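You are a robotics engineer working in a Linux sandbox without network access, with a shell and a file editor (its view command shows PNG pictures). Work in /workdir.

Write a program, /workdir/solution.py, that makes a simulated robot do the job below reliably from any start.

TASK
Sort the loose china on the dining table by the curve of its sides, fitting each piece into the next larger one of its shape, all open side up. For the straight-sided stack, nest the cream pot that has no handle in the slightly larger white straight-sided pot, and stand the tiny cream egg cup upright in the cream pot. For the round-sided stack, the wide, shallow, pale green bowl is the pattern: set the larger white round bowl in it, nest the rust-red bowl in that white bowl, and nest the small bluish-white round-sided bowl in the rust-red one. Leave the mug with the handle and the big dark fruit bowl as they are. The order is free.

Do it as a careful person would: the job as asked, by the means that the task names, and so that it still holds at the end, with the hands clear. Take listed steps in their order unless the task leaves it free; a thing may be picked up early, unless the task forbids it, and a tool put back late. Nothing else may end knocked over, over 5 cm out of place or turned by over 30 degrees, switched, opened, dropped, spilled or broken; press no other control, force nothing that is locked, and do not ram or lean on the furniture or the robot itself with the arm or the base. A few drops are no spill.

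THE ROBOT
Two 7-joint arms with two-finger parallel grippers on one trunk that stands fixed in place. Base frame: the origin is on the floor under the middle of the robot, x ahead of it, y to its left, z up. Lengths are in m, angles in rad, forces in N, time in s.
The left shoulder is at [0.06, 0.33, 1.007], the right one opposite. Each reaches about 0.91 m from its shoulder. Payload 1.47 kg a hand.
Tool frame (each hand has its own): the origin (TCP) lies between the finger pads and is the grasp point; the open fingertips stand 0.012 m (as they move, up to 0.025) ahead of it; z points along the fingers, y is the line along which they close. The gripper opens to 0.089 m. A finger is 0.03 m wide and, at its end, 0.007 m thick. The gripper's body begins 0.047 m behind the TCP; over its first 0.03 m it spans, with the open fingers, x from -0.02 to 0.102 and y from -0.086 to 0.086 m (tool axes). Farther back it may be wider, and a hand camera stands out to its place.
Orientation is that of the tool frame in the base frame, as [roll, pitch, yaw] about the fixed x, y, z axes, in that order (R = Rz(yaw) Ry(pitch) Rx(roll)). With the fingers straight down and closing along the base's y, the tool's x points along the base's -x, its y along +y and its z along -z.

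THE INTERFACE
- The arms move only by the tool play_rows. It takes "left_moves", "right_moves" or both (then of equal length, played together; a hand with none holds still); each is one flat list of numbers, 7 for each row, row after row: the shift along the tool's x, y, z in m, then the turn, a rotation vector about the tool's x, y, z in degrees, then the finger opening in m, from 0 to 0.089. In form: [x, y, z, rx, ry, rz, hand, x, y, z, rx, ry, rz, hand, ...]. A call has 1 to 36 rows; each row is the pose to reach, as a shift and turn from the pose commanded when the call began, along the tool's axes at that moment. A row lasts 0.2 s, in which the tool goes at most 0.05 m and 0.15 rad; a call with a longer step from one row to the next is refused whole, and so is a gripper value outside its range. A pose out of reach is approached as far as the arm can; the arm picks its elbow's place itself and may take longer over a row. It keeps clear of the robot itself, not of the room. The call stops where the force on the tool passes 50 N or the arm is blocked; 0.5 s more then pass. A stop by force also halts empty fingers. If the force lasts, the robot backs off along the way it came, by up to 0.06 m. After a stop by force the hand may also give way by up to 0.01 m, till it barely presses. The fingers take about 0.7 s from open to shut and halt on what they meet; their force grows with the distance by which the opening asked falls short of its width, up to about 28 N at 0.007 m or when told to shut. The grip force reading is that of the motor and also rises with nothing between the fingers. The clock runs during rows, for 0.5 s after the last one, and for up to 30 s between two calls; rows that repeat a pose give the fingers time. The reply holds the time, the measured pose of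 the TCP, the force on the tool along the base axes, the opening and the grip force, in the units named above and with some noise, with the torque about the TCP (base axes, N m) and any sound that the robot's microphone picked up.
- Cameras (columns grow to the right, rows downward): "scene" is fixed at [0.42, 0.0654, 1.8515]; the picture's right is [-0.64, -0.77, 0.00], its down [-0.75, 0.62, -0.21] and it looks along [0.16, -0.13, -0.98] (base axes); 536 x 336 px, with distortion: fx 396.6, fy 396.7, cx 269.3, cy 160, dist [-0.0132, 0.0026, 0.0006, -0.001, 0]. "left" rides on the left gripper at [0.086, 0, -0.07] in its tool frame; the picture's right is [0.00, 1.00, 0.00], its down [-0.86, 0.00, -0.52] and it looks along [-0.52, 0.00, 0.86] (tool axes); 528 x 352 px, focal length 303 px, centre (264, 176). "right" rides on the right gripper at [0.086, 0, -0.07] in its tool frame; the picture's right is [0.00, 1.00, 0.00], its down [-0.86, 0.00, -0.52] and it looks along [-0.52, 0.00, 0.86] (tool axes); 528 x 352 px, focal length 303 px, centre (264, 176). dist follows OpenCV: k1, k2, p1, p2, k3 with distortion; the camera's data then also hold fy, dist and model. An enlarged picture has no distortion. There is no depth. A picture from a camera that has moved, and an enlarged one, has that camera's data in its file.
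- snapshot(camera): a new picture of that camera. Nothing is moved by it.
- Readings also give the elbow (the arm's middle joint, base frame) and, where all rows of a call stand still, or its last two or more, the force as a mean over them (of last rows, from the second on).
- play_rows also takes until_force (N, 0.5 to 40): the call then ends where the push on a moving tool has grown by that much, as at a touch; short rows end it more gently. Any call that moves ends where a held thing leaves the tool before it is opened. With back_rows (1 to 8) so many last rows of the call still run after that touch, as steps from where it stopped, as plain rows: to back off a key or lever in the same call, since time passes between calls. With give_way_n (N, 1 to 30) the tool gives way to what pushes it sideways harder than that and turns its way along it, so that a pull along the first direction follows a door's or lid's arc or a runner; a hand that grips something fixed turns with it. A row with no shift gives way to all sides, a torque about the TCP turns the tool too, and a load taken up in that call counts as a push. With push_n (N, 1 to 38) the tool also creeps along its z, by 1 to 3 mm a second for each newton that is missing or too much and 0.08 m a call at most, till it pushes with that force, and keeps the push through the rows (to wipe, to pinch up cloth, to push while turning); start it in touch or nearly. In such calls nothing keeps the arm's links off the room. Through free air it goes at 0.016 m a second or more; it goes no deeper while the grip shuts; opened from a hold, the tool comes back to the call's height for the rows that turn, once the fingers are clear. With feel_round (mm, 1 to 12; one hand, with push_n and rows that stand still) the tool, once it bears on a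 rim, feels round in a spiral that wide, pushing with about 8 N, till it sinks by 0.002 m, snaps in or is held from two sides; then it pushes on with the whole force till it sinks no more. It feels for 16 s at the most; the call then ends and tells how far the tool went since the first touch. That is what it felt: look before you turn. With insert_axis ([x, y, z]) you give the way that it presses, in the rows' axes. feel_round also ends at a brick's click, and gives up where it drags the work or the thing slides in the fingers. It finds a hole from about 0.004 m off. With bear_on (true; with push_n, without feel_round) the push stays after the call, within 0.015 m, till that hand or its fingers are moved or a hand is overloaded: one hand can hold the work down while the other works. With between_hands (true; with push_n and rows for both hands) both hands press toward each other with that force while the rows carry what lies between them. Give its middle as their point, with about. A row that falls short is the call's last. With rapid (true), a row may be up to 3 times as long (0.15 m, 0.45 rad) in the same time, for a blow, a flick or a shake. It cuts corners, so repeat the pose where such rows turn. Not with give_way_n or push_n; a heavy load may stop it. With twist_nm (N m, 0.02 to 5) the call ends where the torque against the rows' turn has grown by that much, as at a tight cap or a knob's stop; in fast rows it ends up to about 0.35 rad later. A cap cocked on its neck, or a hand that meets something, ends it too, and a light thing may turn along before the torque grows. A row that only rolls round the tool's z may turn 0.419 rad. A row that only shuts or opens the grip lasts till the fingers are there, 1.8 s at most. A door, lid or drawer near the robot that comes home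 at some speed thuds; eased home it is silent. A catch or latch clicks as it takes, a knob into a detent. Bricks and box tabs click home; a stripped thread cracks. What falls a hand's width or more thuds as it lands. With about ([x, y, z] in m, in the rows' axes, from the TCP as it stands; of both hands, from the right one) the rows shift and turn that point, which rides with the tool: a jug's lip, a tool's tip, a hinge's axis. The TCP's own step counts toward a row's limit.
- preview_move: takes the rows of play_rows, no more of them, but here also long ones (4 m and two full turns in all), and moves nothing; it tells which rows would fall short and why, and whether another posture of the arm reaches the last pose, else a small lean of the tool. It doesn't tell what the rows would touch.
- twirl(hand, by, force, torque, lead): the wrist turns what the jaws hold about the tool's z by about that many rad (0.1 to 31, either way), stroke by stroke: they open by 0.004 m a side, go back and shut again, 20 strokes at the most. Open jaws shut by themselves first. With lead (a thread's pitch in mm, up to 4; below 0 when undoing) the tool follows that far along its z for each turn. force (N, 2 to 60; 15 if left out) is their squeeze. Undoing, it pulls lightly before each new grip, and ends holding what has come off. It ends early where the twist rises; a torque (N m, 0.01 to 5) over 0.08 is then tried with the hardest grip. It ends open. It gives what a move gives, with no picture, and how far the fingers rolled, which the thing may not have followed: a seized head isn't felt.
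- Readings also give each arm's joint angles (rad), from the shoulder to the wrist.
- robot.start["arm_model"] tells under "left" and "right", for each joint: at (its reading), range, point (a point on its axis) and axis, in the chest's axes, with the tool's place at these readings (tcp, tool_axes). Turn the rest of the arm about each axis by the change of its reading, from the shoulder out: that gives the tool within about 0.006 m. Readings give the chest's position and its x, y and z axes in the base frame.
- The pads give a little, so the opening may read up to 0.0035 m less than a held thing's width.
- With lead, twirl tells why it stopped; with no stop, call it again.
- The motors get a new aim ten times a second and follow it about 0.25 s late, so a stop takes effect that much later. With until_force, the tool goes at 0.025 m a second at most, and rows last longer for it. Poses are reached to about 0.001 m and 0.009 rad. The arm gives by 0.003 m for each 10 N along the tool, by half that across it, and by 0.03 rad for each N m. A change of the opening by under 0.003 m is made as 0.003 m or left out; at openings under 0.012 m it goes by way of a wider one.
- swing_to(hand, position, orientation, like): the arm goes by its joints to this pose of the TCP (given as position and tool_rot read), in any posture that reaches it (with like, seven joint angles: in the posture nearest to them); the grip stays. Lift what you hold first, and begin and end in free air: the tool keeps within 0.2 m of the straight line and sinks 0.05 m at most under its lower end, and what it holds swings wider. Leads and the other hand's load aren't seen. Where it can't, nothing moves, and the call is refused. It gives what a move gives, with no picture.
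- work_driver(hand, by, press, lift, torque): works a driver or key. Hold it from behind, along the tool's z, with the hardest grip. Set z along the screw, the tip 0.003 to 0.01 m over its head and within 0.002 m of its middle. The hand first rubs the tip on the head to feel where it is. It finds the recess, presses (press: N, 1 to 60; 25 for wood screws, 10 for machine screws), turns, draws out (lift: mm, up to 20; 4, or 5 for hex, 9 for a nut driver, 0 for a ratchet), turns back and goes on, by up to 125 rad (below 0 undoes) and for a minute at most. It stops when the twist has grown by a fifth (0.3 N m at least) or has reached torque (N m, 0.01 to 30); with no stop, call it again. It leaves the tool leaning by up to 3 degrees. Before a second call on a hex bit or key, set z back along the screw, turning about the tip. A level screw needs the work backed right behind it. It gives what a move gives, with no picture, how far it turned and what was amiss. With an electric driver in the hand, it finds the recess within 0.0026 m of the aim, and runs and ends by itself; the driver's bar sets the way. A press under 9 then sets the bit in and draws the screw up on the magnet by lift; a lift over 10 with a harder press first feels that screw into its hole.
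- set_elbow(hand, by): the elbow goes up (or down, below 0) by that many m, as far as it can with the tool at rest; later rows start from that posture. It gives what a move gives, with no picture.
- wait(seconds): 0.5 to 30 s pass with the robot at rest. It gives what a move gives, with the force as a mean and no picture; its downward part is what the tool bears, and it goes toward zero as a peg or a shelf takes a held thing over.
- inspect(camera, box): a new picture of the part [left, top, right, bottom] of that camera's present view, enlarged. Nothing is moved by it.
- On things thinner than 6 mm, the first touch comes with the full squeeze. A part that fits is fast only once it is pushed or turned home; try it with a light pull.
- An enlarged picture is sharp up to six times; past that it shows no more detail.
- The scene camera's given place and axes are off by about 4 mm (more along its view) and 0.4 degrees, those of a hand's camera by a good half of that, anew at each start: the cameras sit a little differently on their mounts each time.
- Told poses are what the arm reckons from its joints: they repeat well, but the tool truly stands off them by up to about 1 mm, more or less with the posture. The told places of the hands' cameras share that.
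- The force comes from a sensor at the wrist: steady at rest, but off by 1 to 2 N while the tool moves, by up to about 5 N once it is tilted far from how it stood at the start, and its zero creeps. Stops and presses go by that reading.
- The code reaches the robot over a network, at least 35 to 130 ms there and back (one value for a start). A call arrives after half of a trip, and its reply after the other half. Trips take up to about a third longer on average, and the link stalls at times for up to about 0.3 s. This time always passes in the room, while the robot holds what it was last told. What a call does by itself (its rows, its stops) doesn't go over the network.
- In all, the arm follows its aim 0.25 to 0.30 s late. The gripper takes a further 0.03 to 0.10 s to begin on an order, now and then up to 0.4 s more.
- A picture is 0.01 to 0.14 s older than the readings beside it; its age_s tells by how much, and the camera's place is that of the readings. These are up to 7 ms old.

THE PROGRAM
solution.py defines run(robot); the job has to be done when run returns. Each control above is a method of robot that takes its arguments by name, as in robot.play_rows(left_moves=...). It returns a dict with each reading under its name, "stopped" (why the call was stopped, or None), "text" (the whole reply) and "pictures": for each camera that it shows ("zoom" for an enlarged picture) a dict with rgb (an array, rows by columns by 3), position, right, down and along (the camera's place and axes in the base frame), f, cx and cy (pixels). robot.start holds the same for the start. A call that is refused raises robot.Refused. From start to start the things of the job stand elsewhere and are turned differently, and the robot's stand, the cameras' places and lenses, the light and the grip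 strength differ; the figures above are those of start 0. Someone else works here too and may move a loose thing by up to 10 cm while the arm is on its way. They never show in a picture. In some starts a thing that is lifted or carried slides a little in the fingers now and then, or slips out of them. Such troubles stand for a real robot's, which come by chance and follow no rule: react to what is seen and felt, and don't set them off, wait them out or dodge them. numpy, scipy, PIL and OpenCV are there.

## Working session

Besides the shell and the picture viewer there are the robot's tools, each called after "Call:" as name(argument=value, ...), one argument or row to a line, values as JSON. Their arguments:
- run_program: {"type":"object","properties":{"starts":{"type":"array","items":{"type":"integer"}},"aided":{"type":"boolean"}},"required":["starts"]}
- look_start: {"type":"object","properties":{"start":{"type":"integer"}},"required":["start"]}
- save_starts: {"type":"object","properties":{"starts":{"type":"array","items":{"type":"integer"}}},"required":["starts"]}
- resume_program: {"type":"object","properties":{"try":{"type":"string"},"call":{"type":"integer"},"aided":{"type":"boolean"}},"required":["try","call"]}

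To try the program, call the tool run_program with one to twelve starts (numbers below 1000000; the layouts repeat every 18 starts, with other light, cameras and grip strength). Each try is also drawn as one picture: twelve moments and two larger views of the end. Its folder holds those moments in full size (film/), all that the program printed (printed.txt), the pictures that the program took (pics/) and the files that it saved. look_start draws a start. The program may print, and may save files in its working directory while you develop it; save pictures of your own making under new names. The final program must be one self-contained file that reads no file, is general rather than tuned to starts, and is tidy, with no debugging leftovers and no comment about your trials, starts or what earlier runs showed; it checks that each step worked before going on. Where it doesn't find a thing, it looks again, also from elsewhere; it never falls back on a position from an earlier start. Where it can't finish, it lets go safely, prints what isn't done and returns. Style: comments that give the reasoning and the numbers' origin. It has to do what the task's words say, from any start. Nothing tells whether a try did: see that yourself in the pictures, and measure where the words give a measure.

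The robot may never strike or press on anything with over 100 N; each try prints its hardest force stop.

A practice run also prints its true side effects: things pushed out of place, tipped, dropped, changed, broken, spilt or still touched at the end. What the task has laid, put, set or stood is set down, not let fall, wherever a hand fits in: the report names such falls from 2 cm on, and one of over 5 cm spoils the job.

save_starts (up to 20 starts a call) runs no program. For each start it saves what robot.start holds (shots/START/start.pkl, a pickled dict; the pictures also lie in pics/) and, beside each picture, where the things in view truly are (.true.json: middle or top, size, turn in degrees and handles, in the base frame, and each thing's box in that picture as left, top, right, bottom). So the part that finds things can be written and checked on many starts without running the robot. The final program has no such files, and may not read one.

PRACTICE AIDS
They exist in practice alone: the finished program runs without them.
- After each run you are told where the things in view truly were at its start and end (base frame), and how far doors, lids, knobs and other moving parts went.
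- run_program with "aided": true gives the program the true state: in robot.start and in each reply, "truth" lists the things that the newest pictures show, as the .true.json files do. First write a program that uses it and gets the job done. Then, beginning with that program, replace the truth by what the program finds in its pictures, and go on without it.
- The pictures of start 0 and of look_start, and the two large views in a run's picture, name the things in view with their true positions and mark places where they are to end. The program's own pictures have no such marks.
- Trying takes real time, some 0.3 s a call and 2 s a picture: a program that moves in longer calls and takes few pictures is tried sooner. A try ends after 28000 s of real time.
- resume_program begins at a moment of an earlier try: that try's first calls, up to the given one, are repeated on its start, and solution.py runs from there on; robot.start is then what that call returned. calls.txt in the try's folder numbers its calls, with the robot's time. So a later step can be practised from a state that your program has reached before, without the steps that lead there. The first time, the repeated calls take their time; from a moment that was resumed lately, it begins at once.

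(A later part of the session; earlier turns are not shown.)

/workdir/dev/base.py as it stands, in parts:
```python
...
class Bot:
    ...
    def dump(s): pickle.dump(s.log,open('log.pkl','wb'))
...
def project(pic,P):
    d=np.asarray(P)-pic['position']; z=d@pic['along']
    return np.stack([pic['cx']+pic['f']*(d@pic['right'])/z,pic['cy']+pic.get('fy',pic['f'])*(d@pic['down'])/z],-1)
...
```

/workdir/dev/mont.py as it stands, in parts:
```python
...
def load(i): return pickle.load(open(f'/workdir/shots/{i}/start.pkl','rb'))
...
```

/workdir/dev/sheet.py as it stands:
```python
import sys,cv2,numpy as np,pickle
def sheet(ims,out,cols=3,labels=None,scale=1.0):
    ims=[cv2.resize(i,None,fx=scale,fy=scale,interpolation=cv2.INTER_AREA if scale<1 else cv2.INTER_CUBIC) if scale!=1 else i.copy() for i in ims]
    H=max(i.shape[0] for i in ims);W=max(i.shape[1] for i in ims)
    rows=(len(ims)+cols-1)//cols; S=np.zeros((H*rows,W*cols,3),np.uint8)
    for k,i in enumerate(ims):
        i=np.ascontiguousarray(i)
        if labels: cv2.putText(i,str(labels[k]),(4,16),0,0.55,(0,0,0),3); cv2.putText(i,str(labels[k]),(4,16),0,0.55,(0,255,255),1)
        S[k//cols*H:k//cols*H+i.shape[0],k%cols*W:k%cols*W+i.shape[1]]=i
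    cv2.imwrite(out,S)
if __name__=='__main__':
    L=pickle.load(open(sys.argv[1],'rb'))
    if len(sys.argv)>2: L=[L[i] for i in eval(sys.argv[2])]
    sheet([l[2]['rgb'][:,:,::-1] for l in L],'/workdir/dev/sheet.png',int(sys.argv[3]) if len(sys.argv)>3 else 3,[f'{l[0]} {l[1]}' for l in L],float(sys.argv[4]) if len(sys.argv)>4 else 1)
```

```bash
cd /workdir && cat > dev/fing2.py <<'E'
import sys,os; sys.path.insert(0,'/workdir/dev')
from base import *
from scipy.optimize import minimize
from scipy.ndimage import map_coordinates
S=sorted(int(x) for x in os.listdir('/workdir/shots'))
def segs(q,w):
    tip,pad,th,hw,inn=q
    return [((hw,w+0.002,tip),(hw,w+th-0.001,tip),(0,0,1)),((hw,w+th,tip-0.0015),(hw,w+th,tip-0.009),(0,1,0)),
            ((-hw,w+inn,pad-0.003),(-hw,w+inn,pad-0.022),(0,-1,0)),((hw-0.003,w+inn,pad),(-hw+0.003,w+inn,pad),(0,-1,0))]
D=[]
for i in S:
    s=pickle.load(open(f'/workdir/shots/{i}/start.pkl','rb'))
    for h in ('left','right'):
        pic=dict(s['pictures'][h]); p=np.array(s[h+'_position']);R=Rot.from_euler('xyz',s[h+'_tool_rot']).as_matrix()
        for k in('right','down','along'): pic[k]=R.T@pic[k]
        pic['position']=R.T@(pic['position']-p)
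        g=cv2.GaussianBlur(pic['rgb'].astype(np.float32).mean(2),(0,0),1.0); D.append((i,h,pic,g,s[h+'_opening']/2))
def score(d,q,sh):
    i,h,pic,g,w=d; A=[];N=[]
    for sg in(1,-1):
        for a,b,o in segs(q,w):
            a,b,o=[np.array(v)*[1,sg,1] for v in(a,b,o)]
            uv=project(pic,np.linspace(a,b,8)-sh); t=uv[-1]-uv[0]; n=np.array([-t[1],t[0]])/np.hypot(*t)
            n*=np.sign(n@(project(pic,a+o*1e-3-sh)-uv[0])); A.append(uv); N.append(np.tile(n,(8,1)))
    A=np.vstack(A)-0.5;N=np.vstack(N)
    f=lambda P: map_coordinates(g,P[:,::-1].T,order=1,mode='nearest')
    return np.mean(np.sqrt(np.maximum(f(A+1.2*N)-f(A-1.2*N),0)))
q=np.array([0.0118,0.011,0.006,0.015,0.0]); SHF=[np.zeros(3) for d in D]
for it in range(3):
    for k,d in enumerate(D[:60]):
        if it==0:
            G=[np.array(v)*1e-3 for v in np.ndindex(9,9,9)]; G=[(v-0.004)*1.0 for v in G]
            SHF[k]=max(G,key=lambda v:score(d,q,v)) if k<0 else None
            best=None
            for a in np.arange(-4,4.1,0.8):
                for b in np.arange(-4,4.1,0.8):
                    for c in (-3,-1,1,3):
                        v=(a*d[2]['right']+b*d[2]['down']+c*np.array([-0.656,0,0.755]))*1e-3; sc=score(d,q,v)
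                        if best is None or sc>best[0]: best=(sc,v)
            SHF[k]=best[1]
        r=minimize(lambda v:-score(d,q,v*1e-3),SHF[k]*1e3,method='Nelder-Mead',options=dict(initial_simplex=SHF[k]*1e3+np.vstack([np.zeros(3),0.5*np.eye(3)]),xatol=0.02,fatol=1e-3)); SHF[k]=r.x*1e-3
    M=np.array(SHF[:60]); print(it,'mean',M.mean(0).round(5),'sd',M.std(0).round(5),'max',abs(M).max(0).round(4),np.mean([score(d,q,v) for d,v in zip(D[:60],SHF)]))
    m=M.mean(0)*[1,0,1]; SHF=[v-m for v in SHF]
    r=minimize(lambda v:-np.mean([score(d,v*1e-3,s) for d,s in zip(D[:30],SHF)]),q*1e3,method='Nelder-Mead',options=dict(initial_simplex=q*1e3+np.vstack([np.zeros(5),0.4*np.eye(5)]),maxfev=150)); q=r.x*1e-3; print('q',q.round(5),-r.fun)
print(np.round(sorted(score(d,q,v) for d,v in zip(D[:60],SHF))[:5],2))
E
time python3 dev/fing2.py
```

```text
0 mean [-0.00094  0.00012  0.00145] sd [0.002   0.00166 0.00211] max [0.0049 0.0056 0.0051] 6.9206076
q [0.01072 0.01144 0.0078  0.01525 0.00062] 8.389348983764648
1 mean [ 1.e-05  8.e-05 -1.e-05] sd [0.002   0.00165 0.00242] max [0.0053 0.0056 0.0057] 9.350764
q [0.01087 0.01138 0.00791 0.0151  0.00056] 9.348387718200684
2 mean [-1.e-05  8.e-05  1.e-05] sd [0.00199 0.00165 0.00242] max [0.0053 0.0056 0.0058] 9.354964
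q [0.01087 0.01137 0.00791 0.0151  0.00056] 9.349621772766113
[7.85 8.1  8.23 8.37 8.4 ]
real	0m24.398s
user	0m23.467s
sys	0m0.491s
```

```bash
cd /workdir && cat >> dev/fing2.py <<'E'
from sheet import sheet
ims=[]
for k in (2,4,10):
    i,h,pic,g,w=D[k]; K=5
    im=cv2.resize((255*(pic['rgb'][:,:,::-1]/255.)**0.6).astype(np.uint8),None,fx=K,fy=K,interpolation=cv2.INTER_CUBIC)
    for sg in(1,-1):
        for a,b,o in segs(q,w):
            for uv in project(pic,np.linspace(a,b,8)*[1,sg,1]-SHF[k])*K: cv2.circle(im,tuple(np.int32(np.round(uv))),1,(0,0,255),-1)
    ims.append(np.hstack([im[215*K:335*K,75*K:165*K],im[215*K:335*K,360*K:450*K]])[:420])
sheet(ims[:2],'/workdir/dev/sheet.png',2)
E
python3 dev/fing2.py >/dev/null
```

```text
(no output)
```

View /workdir/dev/sheet.png

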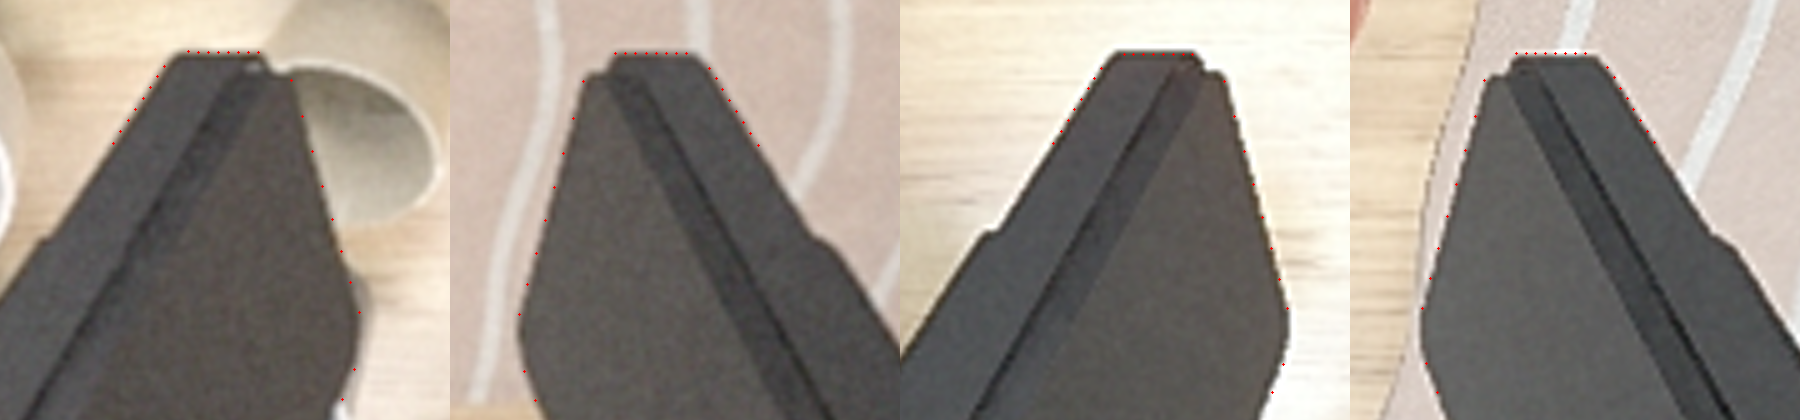

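```bash
cd /workdir && cat > dev/rimprof.py <<'E'
import sys; sys.path.insert(0,'/workdir/dev')
from base import *
from scipy.optimize import minimize
from scipy.ndimage import map_coordinates
from sheet import sheet
L=pickle.load(open('/workdir/runs/002_start0/log.pkl','rb'))
C={'soup bowl':(0.597,0.2,0.07,.061),'cereal bowl':(0.589,-0.204,0.075,.056),'dessert dish':(0.834,-0.292,0.055,.046),'sugar basin1':(0.748,-0.105,0.05,.06),'egg cup':(0.53,-0.059,0.024,.048),'sugar pot':(0.532,0.029,0.04,.055)}
ims=[];lab=[]
th=np.linspace(0,2*np.pi,360,endpoint=False)
def polar(pic,c,rs,im):
    P=c+rs[:,None,None]*np.stack([np.cos(th),np.sin(th),0*th],-1)[None]; uv=(project(pic,P)-0.5).astype(np.float32)
    return cv2.remap(im,uv[...,0],uv[...,1],cv2.INTER_LINEAR)
for tag,cam,pic,st in L:
    if tag in C:
        x,y,r,H=C[tag]; im=cv2.GaussianBlur(pic['rgb'].astype(np.float32),(0,0),0.7)
        def sc(v):
            s=polar(pic,np.array([x+v[0],y+v[1],0.76+H-0.001]),np.array([r-0.0008,r+0.0008]),im); return np.sqrt(np.linalg.norm(s[0]-s[1],axis=1)).mean()
        v=max(((a,b) for a in np.arange(-.015,.015,.0005) for b in np.arange(-.015,.015,.0005)),key=sc)
        rs=r+np.arange(-0.008,0.004,0.00025); s=polar(pic,np.array([x+v[0],y+v[1],0.76+H-0.001]),rs,im)
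        g=np.sqrt(np.linalg.norm(s[2:]-s[:-2],axis=2)).mean(1)
        print(tag,np.round(v,4),[(round((rs[i+1]-r)*1e3,2),round(float(g[i]),1)) for i in range(1,len(g)-1) if g[i]>g[i-1] and g[i]>g[i+1] and g[i]>2])
        ims.append(cv2.resize(s[:,:,::-1].astype(np.uint8),(720,144)));lab.append(tag)
sheet(ims,'/workdir/dev/sheet.png',2,lab)
E
python3 dev/rimprof.py | sed 's/np.float64//g'
```

```text
egg cup [-0.0005 -0.005 ] [((-7.5), 2.2), ((-5.0), 2.4), ((-3.25), 8.2), ((-1.5), 5.0), ((0.0), 5.8), ((2.25), 2.1)]
sugar pot [-0.0005 -0.0055] [((-4.0), 4.4), ((-1.75), 4.9), ((-0.25), 5.6)]
sugar basin1 [-0.0015 -0.005 ] [((-6.0), 2.1), ((-3.5), 4.5), ((-2.0), 4.1), ((-0.25), 6.1)]
cereal bowl [-0.001  -0.0045] [((-2.25), 5.0), ((-0.25), 7.1)]
soup bowl [-0.001 -0.006] [((-2.25), 4.4), ((-0.25), 5.5)]
dessert dish [-0.002 -0.004] [((-4.0), 2.4), ((-2.25), 3.6), ((-0.25), 7.3)]
```

View /workdir/dev/sheet.png

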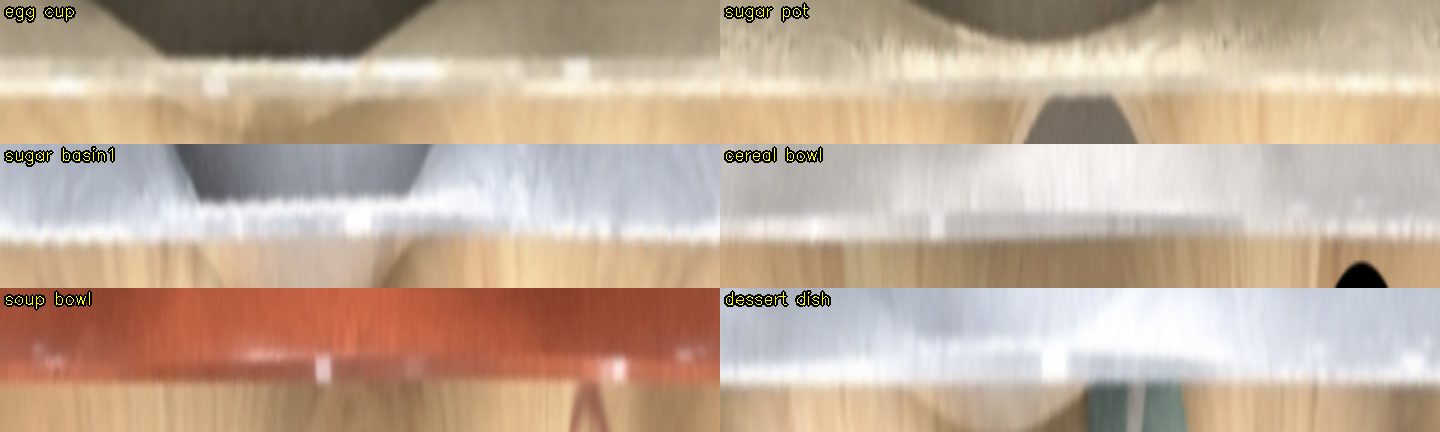

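```bash
cd /workdir && mkdir -p src && cat > src/p1_things.py <<'E'
"""Nests the loose china on the table into a straight-sided and a round-sided stack.

Every piece is known by the circle of its rim. The fixed camera finds the pieces; a hand's
camera measures each one again just before it is gripped, while it is held and after it is
let go. A piece is pinched by its wall, carried low and lowered by feel. Whatever does not go
as expected ends that attempt safely, and the next one is planned from a new look at the table.
"""
from dataclasses import dataclass

import cv2
import numpy as np
from scipy.spatial.transform import Rotation

UP = np.array([0.0, 0.0, 1.0])


# ---------------------------------------------------------------------------- the china

@dataclass(frozen=True)
class Kind:
    """A piece of china. Sizes are measured off its outline from above and from the side."""
    name: str
    radius: float   # of the rim's outer edge
    height: float
    floor: float    # height of the inner floor, on which the next smaller piece stands
    base: float     # radius of that floor
    lean: float     # of the upper wall from the vertical, degrees


EGG_CUP = Kind("egg cup", 0.024, 0.048, 0.005, 0.017, 4)
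CREAM_POT = Kind("cream pot", 0.040, 0.055, 0.005, 0.031, 6)
WHITE_POT = Kind("white pot", 0.050, 0.060, 0.005, 0.039, 6)
SMALL_BOWL = Kind("small bluish-white bowl", 0.055, 0.046, 0.007, 0.022, 15)
RED_BOWL = Kind("rust-red bowl", 0.070, 0.061, 0.007, 0.028, 15)
WHITE_BOWL = Kind("white bowl", 0.075, 0.056, 0.007, 0.031, 18)
GREEN_BOWL = Kind("pale green bowl", 0.105, 0.047, 0.007, 0.047, 30)
STACKS = ((WHITE_POT, CREAM_POT, EGG_CUP), (GREEN_BOWL, WHITE_BOWL, RED_BOWL, SMALL_BOWL))
KINDS = STACKS[0] + STACKS[1]
WALL = 0.0036       # thickness of every piece at its rim
BEVEL = 0.0015      # the rim's two edges lie this much under its crest


@dataclass(frozen=True)
class Piece:
    """Where a piece is: the middle of its rim and the way in which it opens."""
    kind: Kind
    centre: np.ndarray
    axis: np.ndarray

    @property
    def tilt(self):
        return np.degrees(np.arccos(np.clip(self.axis[2], -1, 1)))

    @property
    def foot(self):
        return self.centre - self.kind.height * self.axis


def unit(v):
    return v / np.linalg.norm(v, axis=-1, keepdims=True)


def level(azimuth):
    """Horizontal unit vectors."""
    return np.stack([np.cos(azimuth), np.sin(azimuth), np.zeros_like(azimuth)], -1)


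def spokes(axes, count):
    """For each axis: unit vectors from it to `count` points round it, and the tangents there."""
    axes = axes[..., None, :]
    first = unit(np.cross(axes, [0.6, 0.64, 0.48]))    # any direction that no axis takes
    second = np.cross(axes, first)
    angle = np.linspace(0, 2 * np.pi, count, endpoint=False)[:, None]
    return (np.cos(angle) * first + np.sin(angle) * second,
            np.cos(angle) * second - np.sin(angle) * first)

E
cat > src/p2_see.py <<'E'

# ---------------------------------------------------------------------------- pictures

class View:
    """A picture and its camera; `shift` corrects the camera's told place."""

    def __init__(self, picture, shift=0.0):
        self.origin = np.asarray(picture["position"], float) + shift
        self.axes = np.array([picture[k] for k in ("right", "down", "along")], float)
        self.focal = np.array([picture["f"], picture.get("fy", picture["f"])])
        self.middle = np.array([picture["cx"], picture["cy"]]) - 0.5   # as array indices
        self.dist = picture.get("dist")
        self.rgb = np.asarray(picture["rgb"], np.float32)
        smooth = cv2.GaussianBlur(self.rgb, (0, 0), 0.8)    # against the sensor's grain
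        du, dv = (cv2.Sobel(smooth, -1, *order, scale=1 / 8) for order in ((1, 0), (0, 1)))
        # Gradient products over all three colours: cream on wood differs in hue alone.
        # The fourth layer is 1 where the picture counts, 0 where something stands in front.
        self.layers = np.dstack([(du * du).mean(2), (du * dv).mean(2), (dv * dv).mean(2),
                                 np.ones(self.rgb.shape[:2], np.float32)])

    def project(self, points):
        local = (points - self.origin) @ self.axes.T
        flat = local[..., :2] / np.maximum(local[..., 2:], 0.005)
        if self.dist is not None:
            k1, k2, p1, p2, k3 = self.dist
            x, y = flat[..., 0], flat[..., 1]
            r2 = x * x + y * y
            radial = 1 + r2 * (k1 + r2 * (k2 + r2 * k3))
            flat = np.stack([x * radial + 2 * p1 * x * y + p2 * (r2 + 2 * x * x),
                             y * radial + p1 * (r2 + 2 * y * y) + 2 * p2 * x * y], -1)
        return flat * self.focal + self.middle

    @staticmethod
    def sample(image, pixels):
        """The image's values at rows of pixels; 0 outside it."""
        grid = pixels.reshape(-1, pixels.shape[-2], 2).astype(np.float32)
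        values = cv2.remap(image, grid, None, cv2.INTER_LINEAR)
        return values.reshape(pixels.shape[:-1] + image.shape[2:])

    def hide(self, points):
        """Leaves out what lies behind the convex body with these corners."""
        mask = np.zeros(self.rgb.shape[:2], np.uint8)
        outline = cv2.convexHull(np.int32(np.clip(self.project(points), -4000, 4000)))
        cv2.fillConvexPoly(mask, outline, 1)
        self.layers[cv2.dilate(mask, np.ones((5, 5), np.uint8)) > 0] = 0

    def edge(self, pixels, direction):
        """How surely (0 to 1) an edge runs through the pixels that way, and if they count."""
        uu, uv, vv, counts = np.moveaxis(self.sample(self.layers, pixels), -1, 0)
        a, b = direction[..., 0], direction[..., 1]
        along = np.sqrt(np.maximum(uu * a * a + 2 * uv * a * b + vv * b * b, 0))
        across = np.sqrt(np.maximum(uu + vv - along * along, 0))
        # 6 grey levels a pixel is about three times what the wood's grain gives.
        return np.maximum(across - along, 0) / (across + 6), counts

    def rim_score(self, kind, centres, axes, count=72):
        """How well rims at these places match the picture, and what share of each is in view."""
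        out, tangent = spokes(axes, count)
        centres, axes = centres[..., None, :], axes[..., None, :]
        outer = centres + kind.radius * out - BEVEL * axes
        pixels = self.project(outer)
        direction = unit(self.project(outer + 1e-4 * tangent) - pixels + 1e-9)
        score, counts = self.edge(pixels, direction)
        # The crest and the inner edge are fainter, but they tell which edge is the outer one.
        crest = self.edge(self.project(outer - WALL / 2 * out + BEVEL * axes), direction)[0]
        inner = self.edge(self.project(outer - WALL * out), direction)[0]
        score = (0.7 * score + 0.3 * np.maximum(crest, inner)) * counts
        seen = counts.mean(-1)
        return score.mean(-1) / np.maximum(seen, 0.35), seen    # a short arc proves little


def best_fit(score, start, spread, rounds=14, count=160):
    """Climbs from `start` to the parameters with the best score (cross-entropy method)."""
    random = np.random.default_rng(0)
    mean, cov = np.array(start, float), np.diag(np.square(spread))
    best = (-np.inf, mean)
    for _ in range(rounds):
        trials = random.multivariate_normal(mean, cov, count, method="eigh")
        trials[0] = best[1]
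        scores = score(trials)
        order = np.argsort(-scores)[:count // 8]
        best = (scores[order[0]], trials[order[0]])
        steps = trials[order] - mean
        mean, cov = trials[order].mean(0), 0.3 * cov + 0.7 * steps.T @ steps / len(steps)
    return best


def fit_rim(view, guess, sideways, lengthways, tilt):
    """The piece near `guess` that fits the picture best, its score and its share in view.

    The three spreads say how far off the guess may well be: across its axis and along it (m)
    and in tilt (degrees). They are the width of the search and of a mild pull toward the guess.
    """
    kind = guess.kind
    frame = np.vstack([spokes(guess.axis, 4)[0][:2], guess.axis])
    spread = np.array([sideways, sideways, lengthways, np.radians(tilt), np.radians(tilt)])

    def place(q):
        return guess.centre + q[..., :3] @ frame, unit(guess.axis + q[..., 3:] @ frame[:2])

    def score(q, count=72):
        return view.rim_score(kind, *place(q), count)[0] - 0.006 * np.square(q / spread).sum(-1)

    # An edge is only about 3 pixels wide, so seeds come from a grid of half that pitch.
    pitch = 1.5 * np.linalg.norm(guess.centre - view.origin) / view.focal[0]
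    pitch = max(pitch, sideways / 10)
    steps = np.arange(-2.2 * sideways, 2.2 * sideways + pitch / 2, pitch)
    heights = lengthways * np.array([-1.0, 0.0, 1.0] if lengthways > 0.002 else [0.0])
    grid = np.stack(np.meshgrid(steps, steps, heights, [0.0], [0.0]), -1).reshape(-1, 5)
    scores, fits = score(grid, 36), []
    for _ in range(3):
        seed = grid[np.argmax(scores)]
        fits.append(best_fit(score, seed, np.r_[[1.5 * pitch] * 2, 0.6 * spread[2:]]))
        scores[np.linalg.norm(grid[:, :2] - seed[:2], axis=1) < 3 * pitch] = -1
    piece = Piece(kind, *place(max(fits, key=lambda fit: fit[0])[1]))
    return (piece, *view.rim_score(kind, piece.centre, piece.axis))


# Straight stretches of a wide-open finger's outline as its own camera sees them, in the tool
# frame with y counted from the pad: the tip, the plate's back, the pad's far side and its end.
# Each has the direction that leads off the finger.
FINGER_OUTLINE = np.array([
    [(0.0151, 0.0020, 0.0109), (0.0151, 0.0069, 0.0109), (0, 0, 1)],
    [(0.0151, 0.0079, 0.0094), (0.0151, 0.0079, 0.0019), (0, 1, 0)],
    [(-0.0151, 0.0006, 0.0084), (-0.0151, 0.0006, -0.0106), (0, -1, 0)],
    [(0.0121, 0.0006, 0.0114), (-0.0121, 0.0006, 0.0114), (0, -1, 0)]])


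def camera_shift(picture, position, rotation, opening):
    """How far a hand's camera sits off its told place (tool axes), judged by the open fingers.

    Returns the shift and the contrast along the outline, which tells if they were found.
    """
    view = View(picture)
    grey = cv2.GaussianBlur(view.rgb.mean(2), (0, 0), 1.0)
    points, normals = [], []
    for mirror in ([1, 1, 1], [1, -1, 1]):
        for first, last, off in FINGER_OUTLINE:
            line = position + (np.linspace(first, last, 8) + [0, opening / 2, 0]) * mirror @ rotation.T
            pixels = view.project(line)
            normal = unit((pixels[-1] - pixels[0])[::-1] * [1, -1])
            outside = view.project(line[0] + 0.001 * rotation @ (off * mirror)) - pixels[0]
            points.extend(line)
            normals.extend([normal * np.sign(normal @ outside)] * len(line))
    points, normals = np.array(points), 1.2 * np.array(normals)

    def contrast(shifts):
        pixels = view.project(points - (shifts @ rotation.T)[:, None])
        rise = view.sample(grey, pixels + normals) - view.sample(grey, pixels - normals)
        return np.sqrt(np.maximum(rise, 0)).mean(1)

    steps = np.arange(-0.008, 0.0081, 0.0008)   # the mounts scatter by 2 mm; four times that
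    grid = np.stack(np.meshgrid(steps, steps, steps), -1).reshape(-1, 3)
    value, shift = best_fit(contrast, grid[np.argmax(contrast(grid))], [0.0006] * 3)
    return shift, value

E
cat > dev/common.py <<'E'
import sys,os,pickle,json,glob,time; sys.path.insert(0,'/workdir/dev')
from sheet import sheet
exec(''.join(open(f).read() for f in sorted(glob.glob('/workdir/src/p*.py'))))
TN={'egg cup':EGG_CUP,'sugar pot':CREAM_POT,'sugar basin':WHITE_POT,'dessert dish':SMALL_BOWL,'soup bowl':RED_BOWL,'cereal bowl':WHITE_BOWL,'pasta bowl':GREEN_BOWL}
STARTS=sorted(int(x) for x in os.listdir('/workdir/shots'))
def load(i): return pickle.load(open(f'/workdir/shots/{i}/start.pkl','rb'))
def true_start(i):
    T={}
    for c in ('scene','left','right'):
        for o in json.load(open(f'/workdir/shots/{i}/pics/000_{c}.true.json'))['things']:
            n={'sugar basin1':'sugar basin','pasta bowl4':'pasta bowl'}.get(o['name'],o['name'])
            if n in TN: T[TN[n]]=Piece(TN[n],np.array([*(o.get('centre') or o['top'])[:2],0.76+TN[n].height]),UP)
    return T
def tool(st,h): return np.array(st[h+'_position']),Rotation.from_euler('xyz',st[h+'_tool_rot']).as_matrix()
np.set_printoptions(suppress=True,linewidth=200,legacy='1.25')
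E
cat > dev/t_hand.py <<'E'
from common import *
rs=np.random.default_rng(1); E={}; t0=time.time(); n=0; V=[]
for i in STARTS[::2]:
    s=load(i); T=true_start(i)
    for h in('left','right'):
        p,R=tool(s,h); sh,val=camera_shift(s['pictures'][h],p,R,s[h+'_opening']); V.append(val)
        v=View(s['pictures'][h],R@sh)
        for sg in(1,-1): v.hide(p+np.array([[x,sg*(0.0445+y),z] for x in(-.016,.016) for y,z in((0,.013),(.009,.013),(0,-.03),(.016,-.03))])@R.T)
        for k,t in T.items():
            if v.rim_score(k,t.centre,t.axis)[1]<0.95 or np.linalg.norm(t.centre-v.origin)>0.45: continue
            g=Piece(k,t.centre+np.r_[rs.normal(0,.005,2),rs.normal(0,.002)],UP)
            f,sc,seen=fit_rim(v,g,0.008,0.005,2); n+=1
            E.setdefault(k.name,[]).append([*(f.centre-t.centre)*1e3,f.tilt,sc,*(R@sh*1e3)])
print('time per fit',(time.time()-t0)/n,'contrast',np.sort(V)[:4])
for k,e in E.items():
    e=np.array(e); print(k,len(e),'med',np.median(e[:,:5],0).round(2),'sd',e[:,:3].std(0).round(2),'max',abs(e[:,:4]).max(0).round(1),'minscore',e[:,4].min().round(2),'raw sd',(e[:,:3]-e[:,5:]).std(0).round(2))
E
cd dev && python3 t_hand.py
```

```text
time per fit 0.30947161275287005 contrast [7.8455157 7.930155  8.079883  8.1019745]
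cream pot 6 med [ 3.24 -1.14 -4.27  1.4   0.62] sd [2.14 3.8  2.56] max [7.3 6.4 7.3 2.4] minscore 0.56 raw sd [2.17 4.63 2.92]
egg cup 15 med [ 5.83 -0.61 -7.05  2.5   0.67] sd [1.95 3.19 2.33] max [7.8 5.5 9.8 3.1] minscore 0.62 raw sd [2.58 4.13 3.06]
rust-red bowl 12 med [ 0.1   0.22 -1.06  0.53  0.57] sd [0.94 0.76 1.02] max [2.6 1.5 3.2 1.8] minscore 0.52 raw sd [1.17 2.18 1.67]
white bowl 10 med [ 0.22  0.39 -1.65  0.97  0.56] sd [1.31 0.76 1.96] max [2.1 1.8 6.1 2.2] minscore 0.52 raw sd [1.88 2.   2.48]
```

```bash
cd /workdir/dev && cat > t_hand2.py <<'E'
from common import *
ims=[]
for i in STARTS[::3]:
    s=load(i); T=true_start(i)
    for h in('left','right'):
        p,R=tool(s,h); sh,val=camera_shift(s['pictures'][h],p,R,s[h+'_opening'])
        v=View(s['pictures'][h],R@sh)
        for k in (EGG_CUP,CREAM_POT):
            t=T[k]
            if v.rim_score(k,t.centre,t.axis)[1]<0.95 or np.linalg.norm(t.centre-v.origin)>0.42: continue
            out=spokes(UP,40)[0]; c=v.project(t.centre); r=np.abs(v.project(t.centre+k.radius*out)-c).max()*1.3; K=150/r
            im=cv2.warpAffine(v.rgb[:,:,::-1],np.array([[K,0,150-K*c[0]],[0,K,150-K*c[1]]]),(300,300),flags=cv2.INTER_CUBIC).clip(0,255).astype(np.uint8)
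            for rr in (k.radius,k.radius-WALL):
                for uv in (v.project(t.centre-BEVEL*UP+rr*out)-c)*K+150: cv2.circle(im,tuple(np.int32(np.round(uv))),1,(0,0,255),-1)
            ims.append(im)
sheet(ims[:10],'sheet.png',5)
E
python3 t_hand2.py
```

```text
(no output)
```

View /workdir/dev/sheet.png

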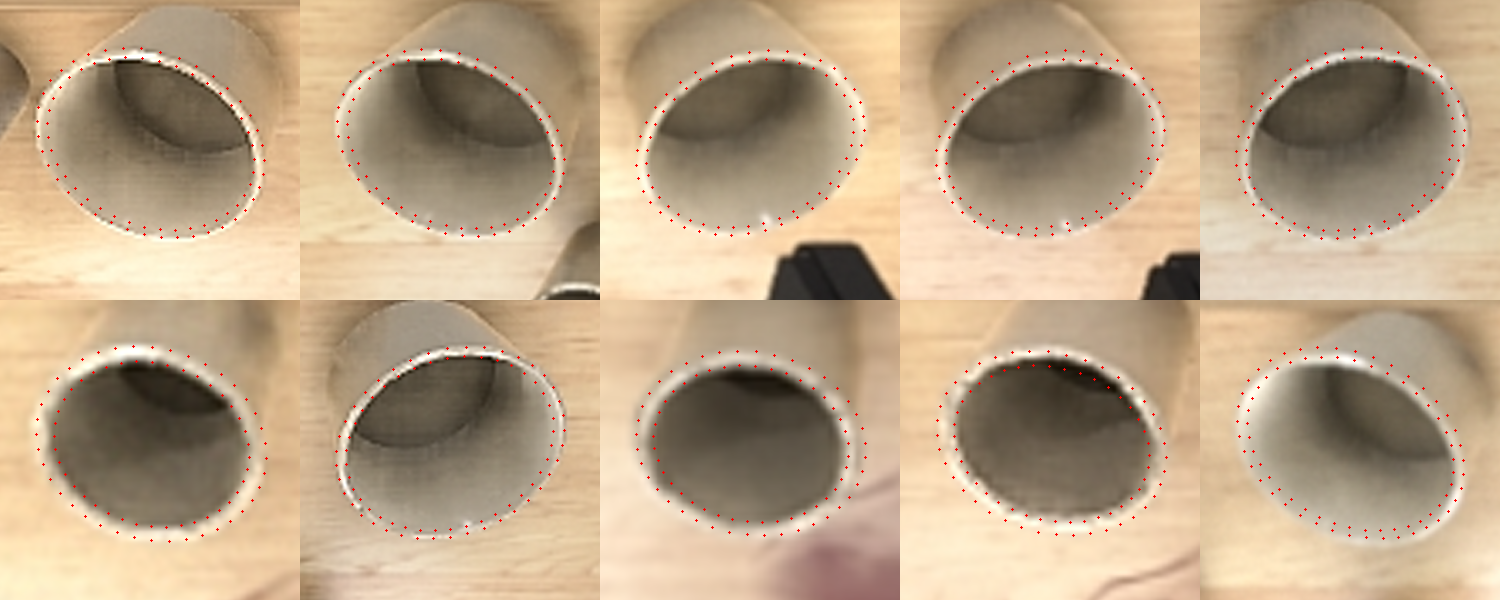

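```bash
cd /workdir && sed -i 's/score = (0.7 \* score + 0.3 \* np.maximum(crest, inner)) \* counts/score = (0.55 * score + 0.45 * np.maximum(crest, inner)) * counts/' src/p2_see.py && cat > src/p3_find.py <<'E'

class TopView:
    """The fixed camera's picture, redrawn as a map of the level plane at one height."""
    PITCH = 0.0025                  # about one pixel of that camera on the table
    CORNER = np.array([0.25, -0.9])  # with SIZE: all that either arm can reach ahead
    SIZE = (360, 720)

    def __init__(self, view, height):
        self.view, self.height = view, height
        cells = np.stack(np.meshgrid(*map(np.arange, self.SIZE), indexing="ij"), -1)
        self.points = np.dstack([self.CORNER + cells * self.PITCH, np.full(self.SIZE, height)])
        self.pixels = view.project(self.points)
        self.rgb = view.sample(view.rgb, self.pixels)

    def rings(self, kinds, count=32):
        """For each kind, the places that look most like a rim of its size, with their scores."""
        totals = {kind: 0.0 for kind in kinds}
        for angle in np.linspace(0, np.pi, count // 2, endpoint=False):
            ahead = self.view.project(self.points + 1e-4 * level(angle + np.pi / 2))
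            edges = self.view.edge(self.pixels, unit(ahead - self.pixels))[0].astype(np.float32)
            for kind in kinds:
                for side in (1, -1):
                    # At this scale the rim's edges merge; the inner is the stronger on pots.
                    pair = []
                    for radius in (kind.radius, kind.radius - WALL):
                        dx, dy = side * radius / self.PITCH * level(angle)[:2]
                        pair.append(cv2.warpAffine(edges, np.array([[1, 0, -dy], [0, 1, -dx]]),
                                                   self.SIZE[::-1]))
                    totals[kind] = totals[kind] + (np.maximum(*pair) + np.add(*pair) / 2) / 2 / count
        found = {}
        for kind, total in totals.items():
            peaks = np.argwhere((total == cv2.dilate(total, np.ones((9, 9)))) & (total > 0.2))
            peaks = sorted(map(tuple, peaks), key=lambda peak: -total[peak])[:15]
            found[kind] = [(total[peak], self.points[peak]) for peak in peaks]
        return found


def along_ray(view, point, height):
    """The point at that height which the camera sees in the same place."""
    ray = point - view.origin
    return view.origin + ray * (height - view.origin[2]) / ray[2]


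def tone(rgb):
    """Brightness, redness (over green) and blueness (over green) as logarithms."""
    r, g, b = np.moveaxis(np.log(np.asarray(rgb) + 4), -1, 0)
    return np.stack([g, r - g, b - g], -1)


def tones(view, piece):
    """The tone of a piece's upper wall and of its floor."""
    kind, out = piece.kind, spokes(piece.axis, 24)[0]
    wall = [piece.centre + (kind.radius - WALL) * share * out for share in (0.85, 0.95)]
    middle = piece.foot + kind.floor * piece.axis
    # On a slanting view the near wall hides part of the floor; go half-way toward the rim's middle.
    middle = (middle + along_ray(view, piece.centre, middle[2])) / 2
    floor = [middle + kind.base * share * out for share in (0.25, 0.5)]
    return np.array([tone(np.median(view.sample(view.rgb, view.project(np.vstack(part))), 0))
                     for part in (wall, floor)])

E
cat > dev/t_scene.py <<'E'
from common import *
out=[];t0=time.time()
for i in STARTS:
    s=load(i); T=true_start(i); v=View(s['pictures']['scene']); top=TopView(v,0.76+0.053)
    m=(abs(top.points[...,0]-0.7)<0.13)&(abs(top.points[...,1])<0.35); wood=tone(np.median(top.rgb[m],0))
    F=top.rings(KINDS)
    for k in KINDS:
        for rank,(sc,p) in enumerate(F[k]):
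            pc=Piece(k,along_ray(v,p,0.76+k.height),UP); d=np.linalg.norm(pc.centre-T[k].centre)
            near=min(T,key=lambda q:np.linalg.norm(T[q].centre[:2]-pc.centre[:2])); nd=np.linalg.norm(T[near].centre[:2]-pc.centre[:2])
            out.append(dict(i=i,k=k.name,rank=rank,sc=float(sc),d=d,c=pc.centre,tone=(tones(v,pc)-wood).ravel(),wood=wood,on=near.name if nd<near.radius else None))
print((time.time()-t0)/len(STARTS)); pickle.dump(out,open('cands.pkl','wb'))
for k in KINDS:
    tr=[]
    for i in STARTS:
        c=[o for o in out if o['i']==i and o['k']==k.name and o['d']<0.025]
        if not c: print('MISSING',i,k.name)
        else: tr.append(c[0])
    t=np.array([o['tone'] for o in tr]); print(k.name,'score min/med',np.round([min(o['sc'] for o in tr),np.median([o['sc'] for o in tr])],2),'maxrank',max(o['rank'] for o in tr),'maxd',round(max(o['d'] for o in tr),4))
    print('   mean',t.mean(0).round(2),'sd',t.std(0).round(3),'maxdev',abs(t-t.mean(0)).max(0).round(2))
w=np.array([o['wood'] for o in out]); print(w.mean(0),w.std(0))
E
cd dev && python3 t_scene.py
```

```text
1.025589137241758
white pot score min/med [0.54 0.62] maxrank 0 maxd 0.0153
   mean [-0.08 -0.14  0.23 -0.25 -0.14  0.24] sd [0.058 0.018 0.02  0.107 0.019 0.02 ] maxdev [0.13 0.04 0.07 0.31 0.05 0.07]
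cream pot score min/med [0.53 0.61] maxrank 3 maxd 0.0146
   mean [-0.12 -0.03  0.02 -0.54 -0.01 -0.01] sd [0.044 0.019 0.019 0.051 0.019 0.021] maxdev [0.09 0.06 0.05 0.17 0.07 0.06]
egg cup score min/med [0.6  0.66] maxrank 1 maxd 0.0149
   mean [-0.39 -0.02  0.01 -1.07 -0.01 -0.02] sd [0.059 0.02  0.023 0.105 0.02  0.036] maxdev [0.11 0.06 0.07 0.28 0.05 0.14]
pale green bowl score min/med [0.5  0.59] maxrank 0 maxd 0.0163
   mean [-0.05 -0.21  0.12  0.11 -0.2   0.13] sd [0.024 0.017 0.019 0.023 0.018 0.019] maxdev [0.06 0.04 0.07 0.08 0.05 0.06]
white bowl score min/med [0.59 0.66] maxrank 0 maxd 0.0164
   mean [ 0.19 -0.09  0.16  0.25 -0.09  0.16] sd [0.023 0.018 0.019 0.028 0.019 0.019] maxdev [0.05 0.05 0.06 0.07 0.05 0.05]
rust-red bowl score min/med [0.58 0.63] maxrank 0 maxd 0.0137
   mean [-0.82  0.56 -0.15 -0.71  0.46 -0.05] sd [0.034 0.03  0.022 0.036 0.02  0.024] maxdev [0.09 0.09 0.06 0.09 0.05 0.07]
small bluish-white bowl score min/med [0.55 0.66] maxrank 0 maxd 0.0179
   mean [ 0.11 -0.14  0.23  0.12 -0.14  0.23] sd [0.025 0.018 0.019 0.042 0.017 0.018] maxdev [0.06 0.05 0.06 0.18 0.05 0.06]
[ 5.1497436   0.11814333 -0.18058667] [0.07455776 0.0365548  0.02989827]
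```

```bash
cd /workdir/dev && cat > t_scene2.py <<'E'
from common import *
out=pickle.load(open('cands.pkl','rb'))
tol=np.array([0.09,0.04,0.04,0.16,0.04,0.04])
for k in KINDS:
    tr=[o for o in out if o['k']==k.name and o['d']<0.025 and o['sc']>0.45]; m=np.mean([o['tone'] for o in tr],0)
    for o in out:
        if o['k']==k.name: o['chi']=np.linalg.norm((o['tone']-m)/tol); o['v']=o['sc']-0.04*o['chi']
    fa=sorted([o for o in out if o['k']==k.name and o['d']>0.025],key=lambda o:-o['v'])
    print(k.name,'true chi max',round(max(o['chi'] for o in tr),1),'v min',round(min(o['v'] for o in tr),2))
    print('   false',[(o['i'],o['on'],round(o['sc'],2),round(o['chi'],1),round(o['v'],2)) for o in fa[:4]])
E
python3 t_scene2.py
```

```text
white pot true chi max 3.3 v min 0.47
   false [(118, 'small bluish-white bowl', 0.56, 2.5, 0.46), (7, 'small bluish-white bowl', 0.57, 2.7, 0.46), (4, 'small bluish-white bowl', 0.55, 2.2, 0.46), (104, 'small bluish-white bowl', 0.56, 2.8, 0.45)]
cream pot true chi max 2.8 v min 0.47
   false [(112, None, 0.66, 4.9, 0.47), (119, None, 0.61, 3.7, 0.46), (105, None, 0.64, 4.7, 0.45), (101, None, 0.64, 4.9, 0.44)]
egg cup true chi max 4.1 v min 0.47
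   false [(138, 'cream pot', 0.58, 4.4, 0.41), (105, None, 0.51, 3.3, 0.38), (123, 'cream pot', 0.54, 4.3, 0.37), (112, 'cream pot', 0.53, 4.1, 0.37)]
pale green bowl true chi max 2.8 v min 0.44
   false [(115, 'pale green bowl', 0.31, 1.5, 0.25), (109, 'pale green bowl', 0.3, 1.5, 0.24), (131, 'pale green bowl', 0.28, 1.5, 0.22), (107, 'pale green bowl', 0.3, 2.0, 0.22)]
white bowl true chi max 2.7 v min 0.56
   false [(4, None, 0.34, 0.7, 0.31), (4, None, 0.32, 0.7, 0.3), (133, None, 0.32, 0.8, 0.29), (0, None, 0.32, 1.1, 0.28)]
rust-red bowl true chi max 2.9 v min 0.47
   false [(0, None, 0.37, 16.6, -0.3), (116, None, 0.36, 18.0, -0.36), (11, None, 0.39, 19.2, -0.37), (11, None, 0.37, 19.0, -0.39)]
small bluish-white bowl true chi max 2.7 v min 0.49
   false [(8, 'white pot', 0.64, 2.2, 0.56), (17, 'white pot', 0.61, 2.3, 0.52), (127, 'white pot', 0.59, 2.0, 0.51), (109, 'white pot', 0.59, 2.0, 0.51)]
```

```bash
cd /workdir && python3 - <<'E'
s=open('src/p3_find.py').read()
s=s[:s.index('def tones(')]+'''def tones(view, piece):
    """The tone of a piece's inner wall and of its floor."""
    kind, out = piece.kind, spokes(piece.axis, 24)[0]
    # The wall is read on the half that faces the camera, 6 and 12 mm under the rim.
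    facing = out[np.argsort(out @ (view.origin - piece.centre))[:12]]
    wall = [piece.centre - depth * piece.axis
            + (kind.radius - WALL - depth * np.tan(np.radians(kind.lean))) * facing
            for depth in (0.006, 0.012)]
    # On a slanting view the near wall hides part of the floor, so look a little farther.
    middle = piece.foot + kind.floor * piece.axis
    middle = 0.7 * middle + 0.3 * along_ray(view, piece.centre, middle[2])
    floor = [middle + kind.base * share * out for share in (0.2, 0.4)]
    return np.array([tone(np.median(view.sample(view.rgb, view.project(np.vstack(part))), 0))
                     for part in (wall, floor)])

'''
open('src/p3_find.py','w').write(s)
E
cd dev && python3 t_scene.py && python3 t_scene2.py && python3 - <<'E'
from common import *
out=pickle.load(open('cands.pkl','rb'))
m=[o for o in out if o['k']=='cream pot' and o['on'] is None and o['sc']>0.5 and abs(o['tone'][1])<0.15 and o['c'][1]<-0.3]
t=np.array([o['tone'] for o in m]); print(len(m),t.mean(0).round(2),t.std(0).round(3),t.min(0).round(2))
E
```

```text
0.753859700827763
white pot score min/med [0.54 0.62] maxrank 0 maxd 0.0153
   mean [ 0.05 -0.12  0.21 -0.2  -0.14  0.23] sd [0.139 0.022 0.029 0.089 0.019 0.019] maxdev [0.29 0.06 0.08 0.25 0.05 0.06]
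cream pot score min/med [0.53 0.61] maxrank 3 maxd 0.0146
   mean [ 0.1  -0.05  0.05 -0.53 -0.01 -0.01] sd [0.099 0.02  0.024 0.049 0.019 0.02 ] maxdev [0.2  0.06 0.08 0.15 0.07 0.06]
egg cup score min/med [0.6  0.66] maxrank 1 maxd 0.0149
   mean [-0.31 -0.02  0.01 -1.04 -0.01 -0.01] sd [0.072 0.02  0.024 0.111 0.02  0.032] maxdev [0.25 0.06 0.05 0.33 0.05 0.13]
pale green bowl score min/med [0.5  0.59] maxrank 0 maxd 0.0163
   mean [-0.08 -0.21  0.12  0.11 -0.2   0.13] sd [0.078 0.018 0.021 0.022 0.018 0.019] maxdev [0.16 0.05 0.06 0.07 0.05 0.06]
white bowl score min/med [0.59 0.66] maxrank 0 maxd 0.0164
   mean [ 0.26 -0.1   0.17  0.25 -0.1   0.16] sd [0.069 0.02  0.02  0.028 0.019 0.019] maxdev [0.13 0.06 0.06 0.08 0.05 0.06]
rust-red bowl score min/med [0.58 0.63] maxrank 0 maxd 0.0137
   mean [-0.66  0.53 -0.14 -0.7   0.47 -0.05] sd [0.09  0.028 0.024 0.035 0.02  0.025] maxdev [0.19 0.08 0.06 0.12 0.06 0.07]
small bluish-white bowl score min/med [0.55 0.66] maxrank 0 maxd 0.0179
   mean [ 0.11 -0.14  0.23  0.13 -0.14  0.23] sd [0.08  0.019 0.021 0.042 0.018 0.018] maxdev [0.2  0.05 0.08 0.2  0.05 0.06]
[ 5.1497436   0.11814333 -0.18058667] [0.07455776 0.0365548  0.02989827]
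white pot true chi max 4.6 v min 0.46
   false [(7, 'small bluish-white bowl', 0.57, 2.2, 0.48), (104, 'small bluish-white bowl', 0.56, 2.2, 0.47), (124, 'small bluish-white bowl', 0.55, 2.2, 0.47), (133, 'small bluish-white bowl', 0.56, 2.3, 0.47)]
cream pot true chi max 3.5 v min 0.44
   false [(112, None, 0.66, 4.7, 0.48), (105, None, 0.64, 4.6, 0.46), (119, None, 0.61, 3.9, 0.45), (130, None, 0.62, 4.3, 0.44)]
egg cup true chi max 4.1 v min 0.47
   false [(138, 'cream pot', 0.58, 5.0, 0.38), (123, 'cream pot', 0.54, 4.6, 0.36), (138, None, 0.64, 7.2, 0.36), (135, 'cream pot', 0.53, 4.5, 0.35)]
pale green bowl true chi max 2.9 v min 0.44
   false [(107, 'pale green bowl', 0.3, 0.8, 0.27), (107, 'pale green bowl', 0.28, 0.6, 0.26), (7, 'pale green bowl', 0.28, 0.7, 0.26), (131, 'pale green bowl', 0.28, 0.7, 0.25)]
white bowl true chi max 2.9 v min 0.55
   false [(4, None, 0.34, 0.3, 0.33), (4, None, 0.32, 0.2, 0.32), (133, None, 0.32, 0.8, 0.29), (107, None, 0.29, 0.5, 0.27)]
rust-red bowl true chi max 3.2 v min 0.46
   false [(11, None, 0.39, 18.2, -0.33), (11, None, 0.35, 17.5, -0.35), (11, None, 0.37, 18.3, -0.36), (106, None, 0.5, 21.5, -0.36)]
small bluish-white bowl true chi max 3.8 v min 0.48
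   false [(8, 'white pot', 0.64, 2.7, 0.53), (17, 'white pot', 0.61, 2.4, 0.51), (124, 'white pot', 0.6, 2.5, 0.5), (123, 'white pot', 0.61, 2.8, 0.5)]
39 [ 0.01 -0.08  0.15 -0.95 -0.07  0.13] [0.072 0.016 0.019 0.16  0.019 0.021] [-0.09 -0.11  0.1  -1.26 -0.11  0.06]
```

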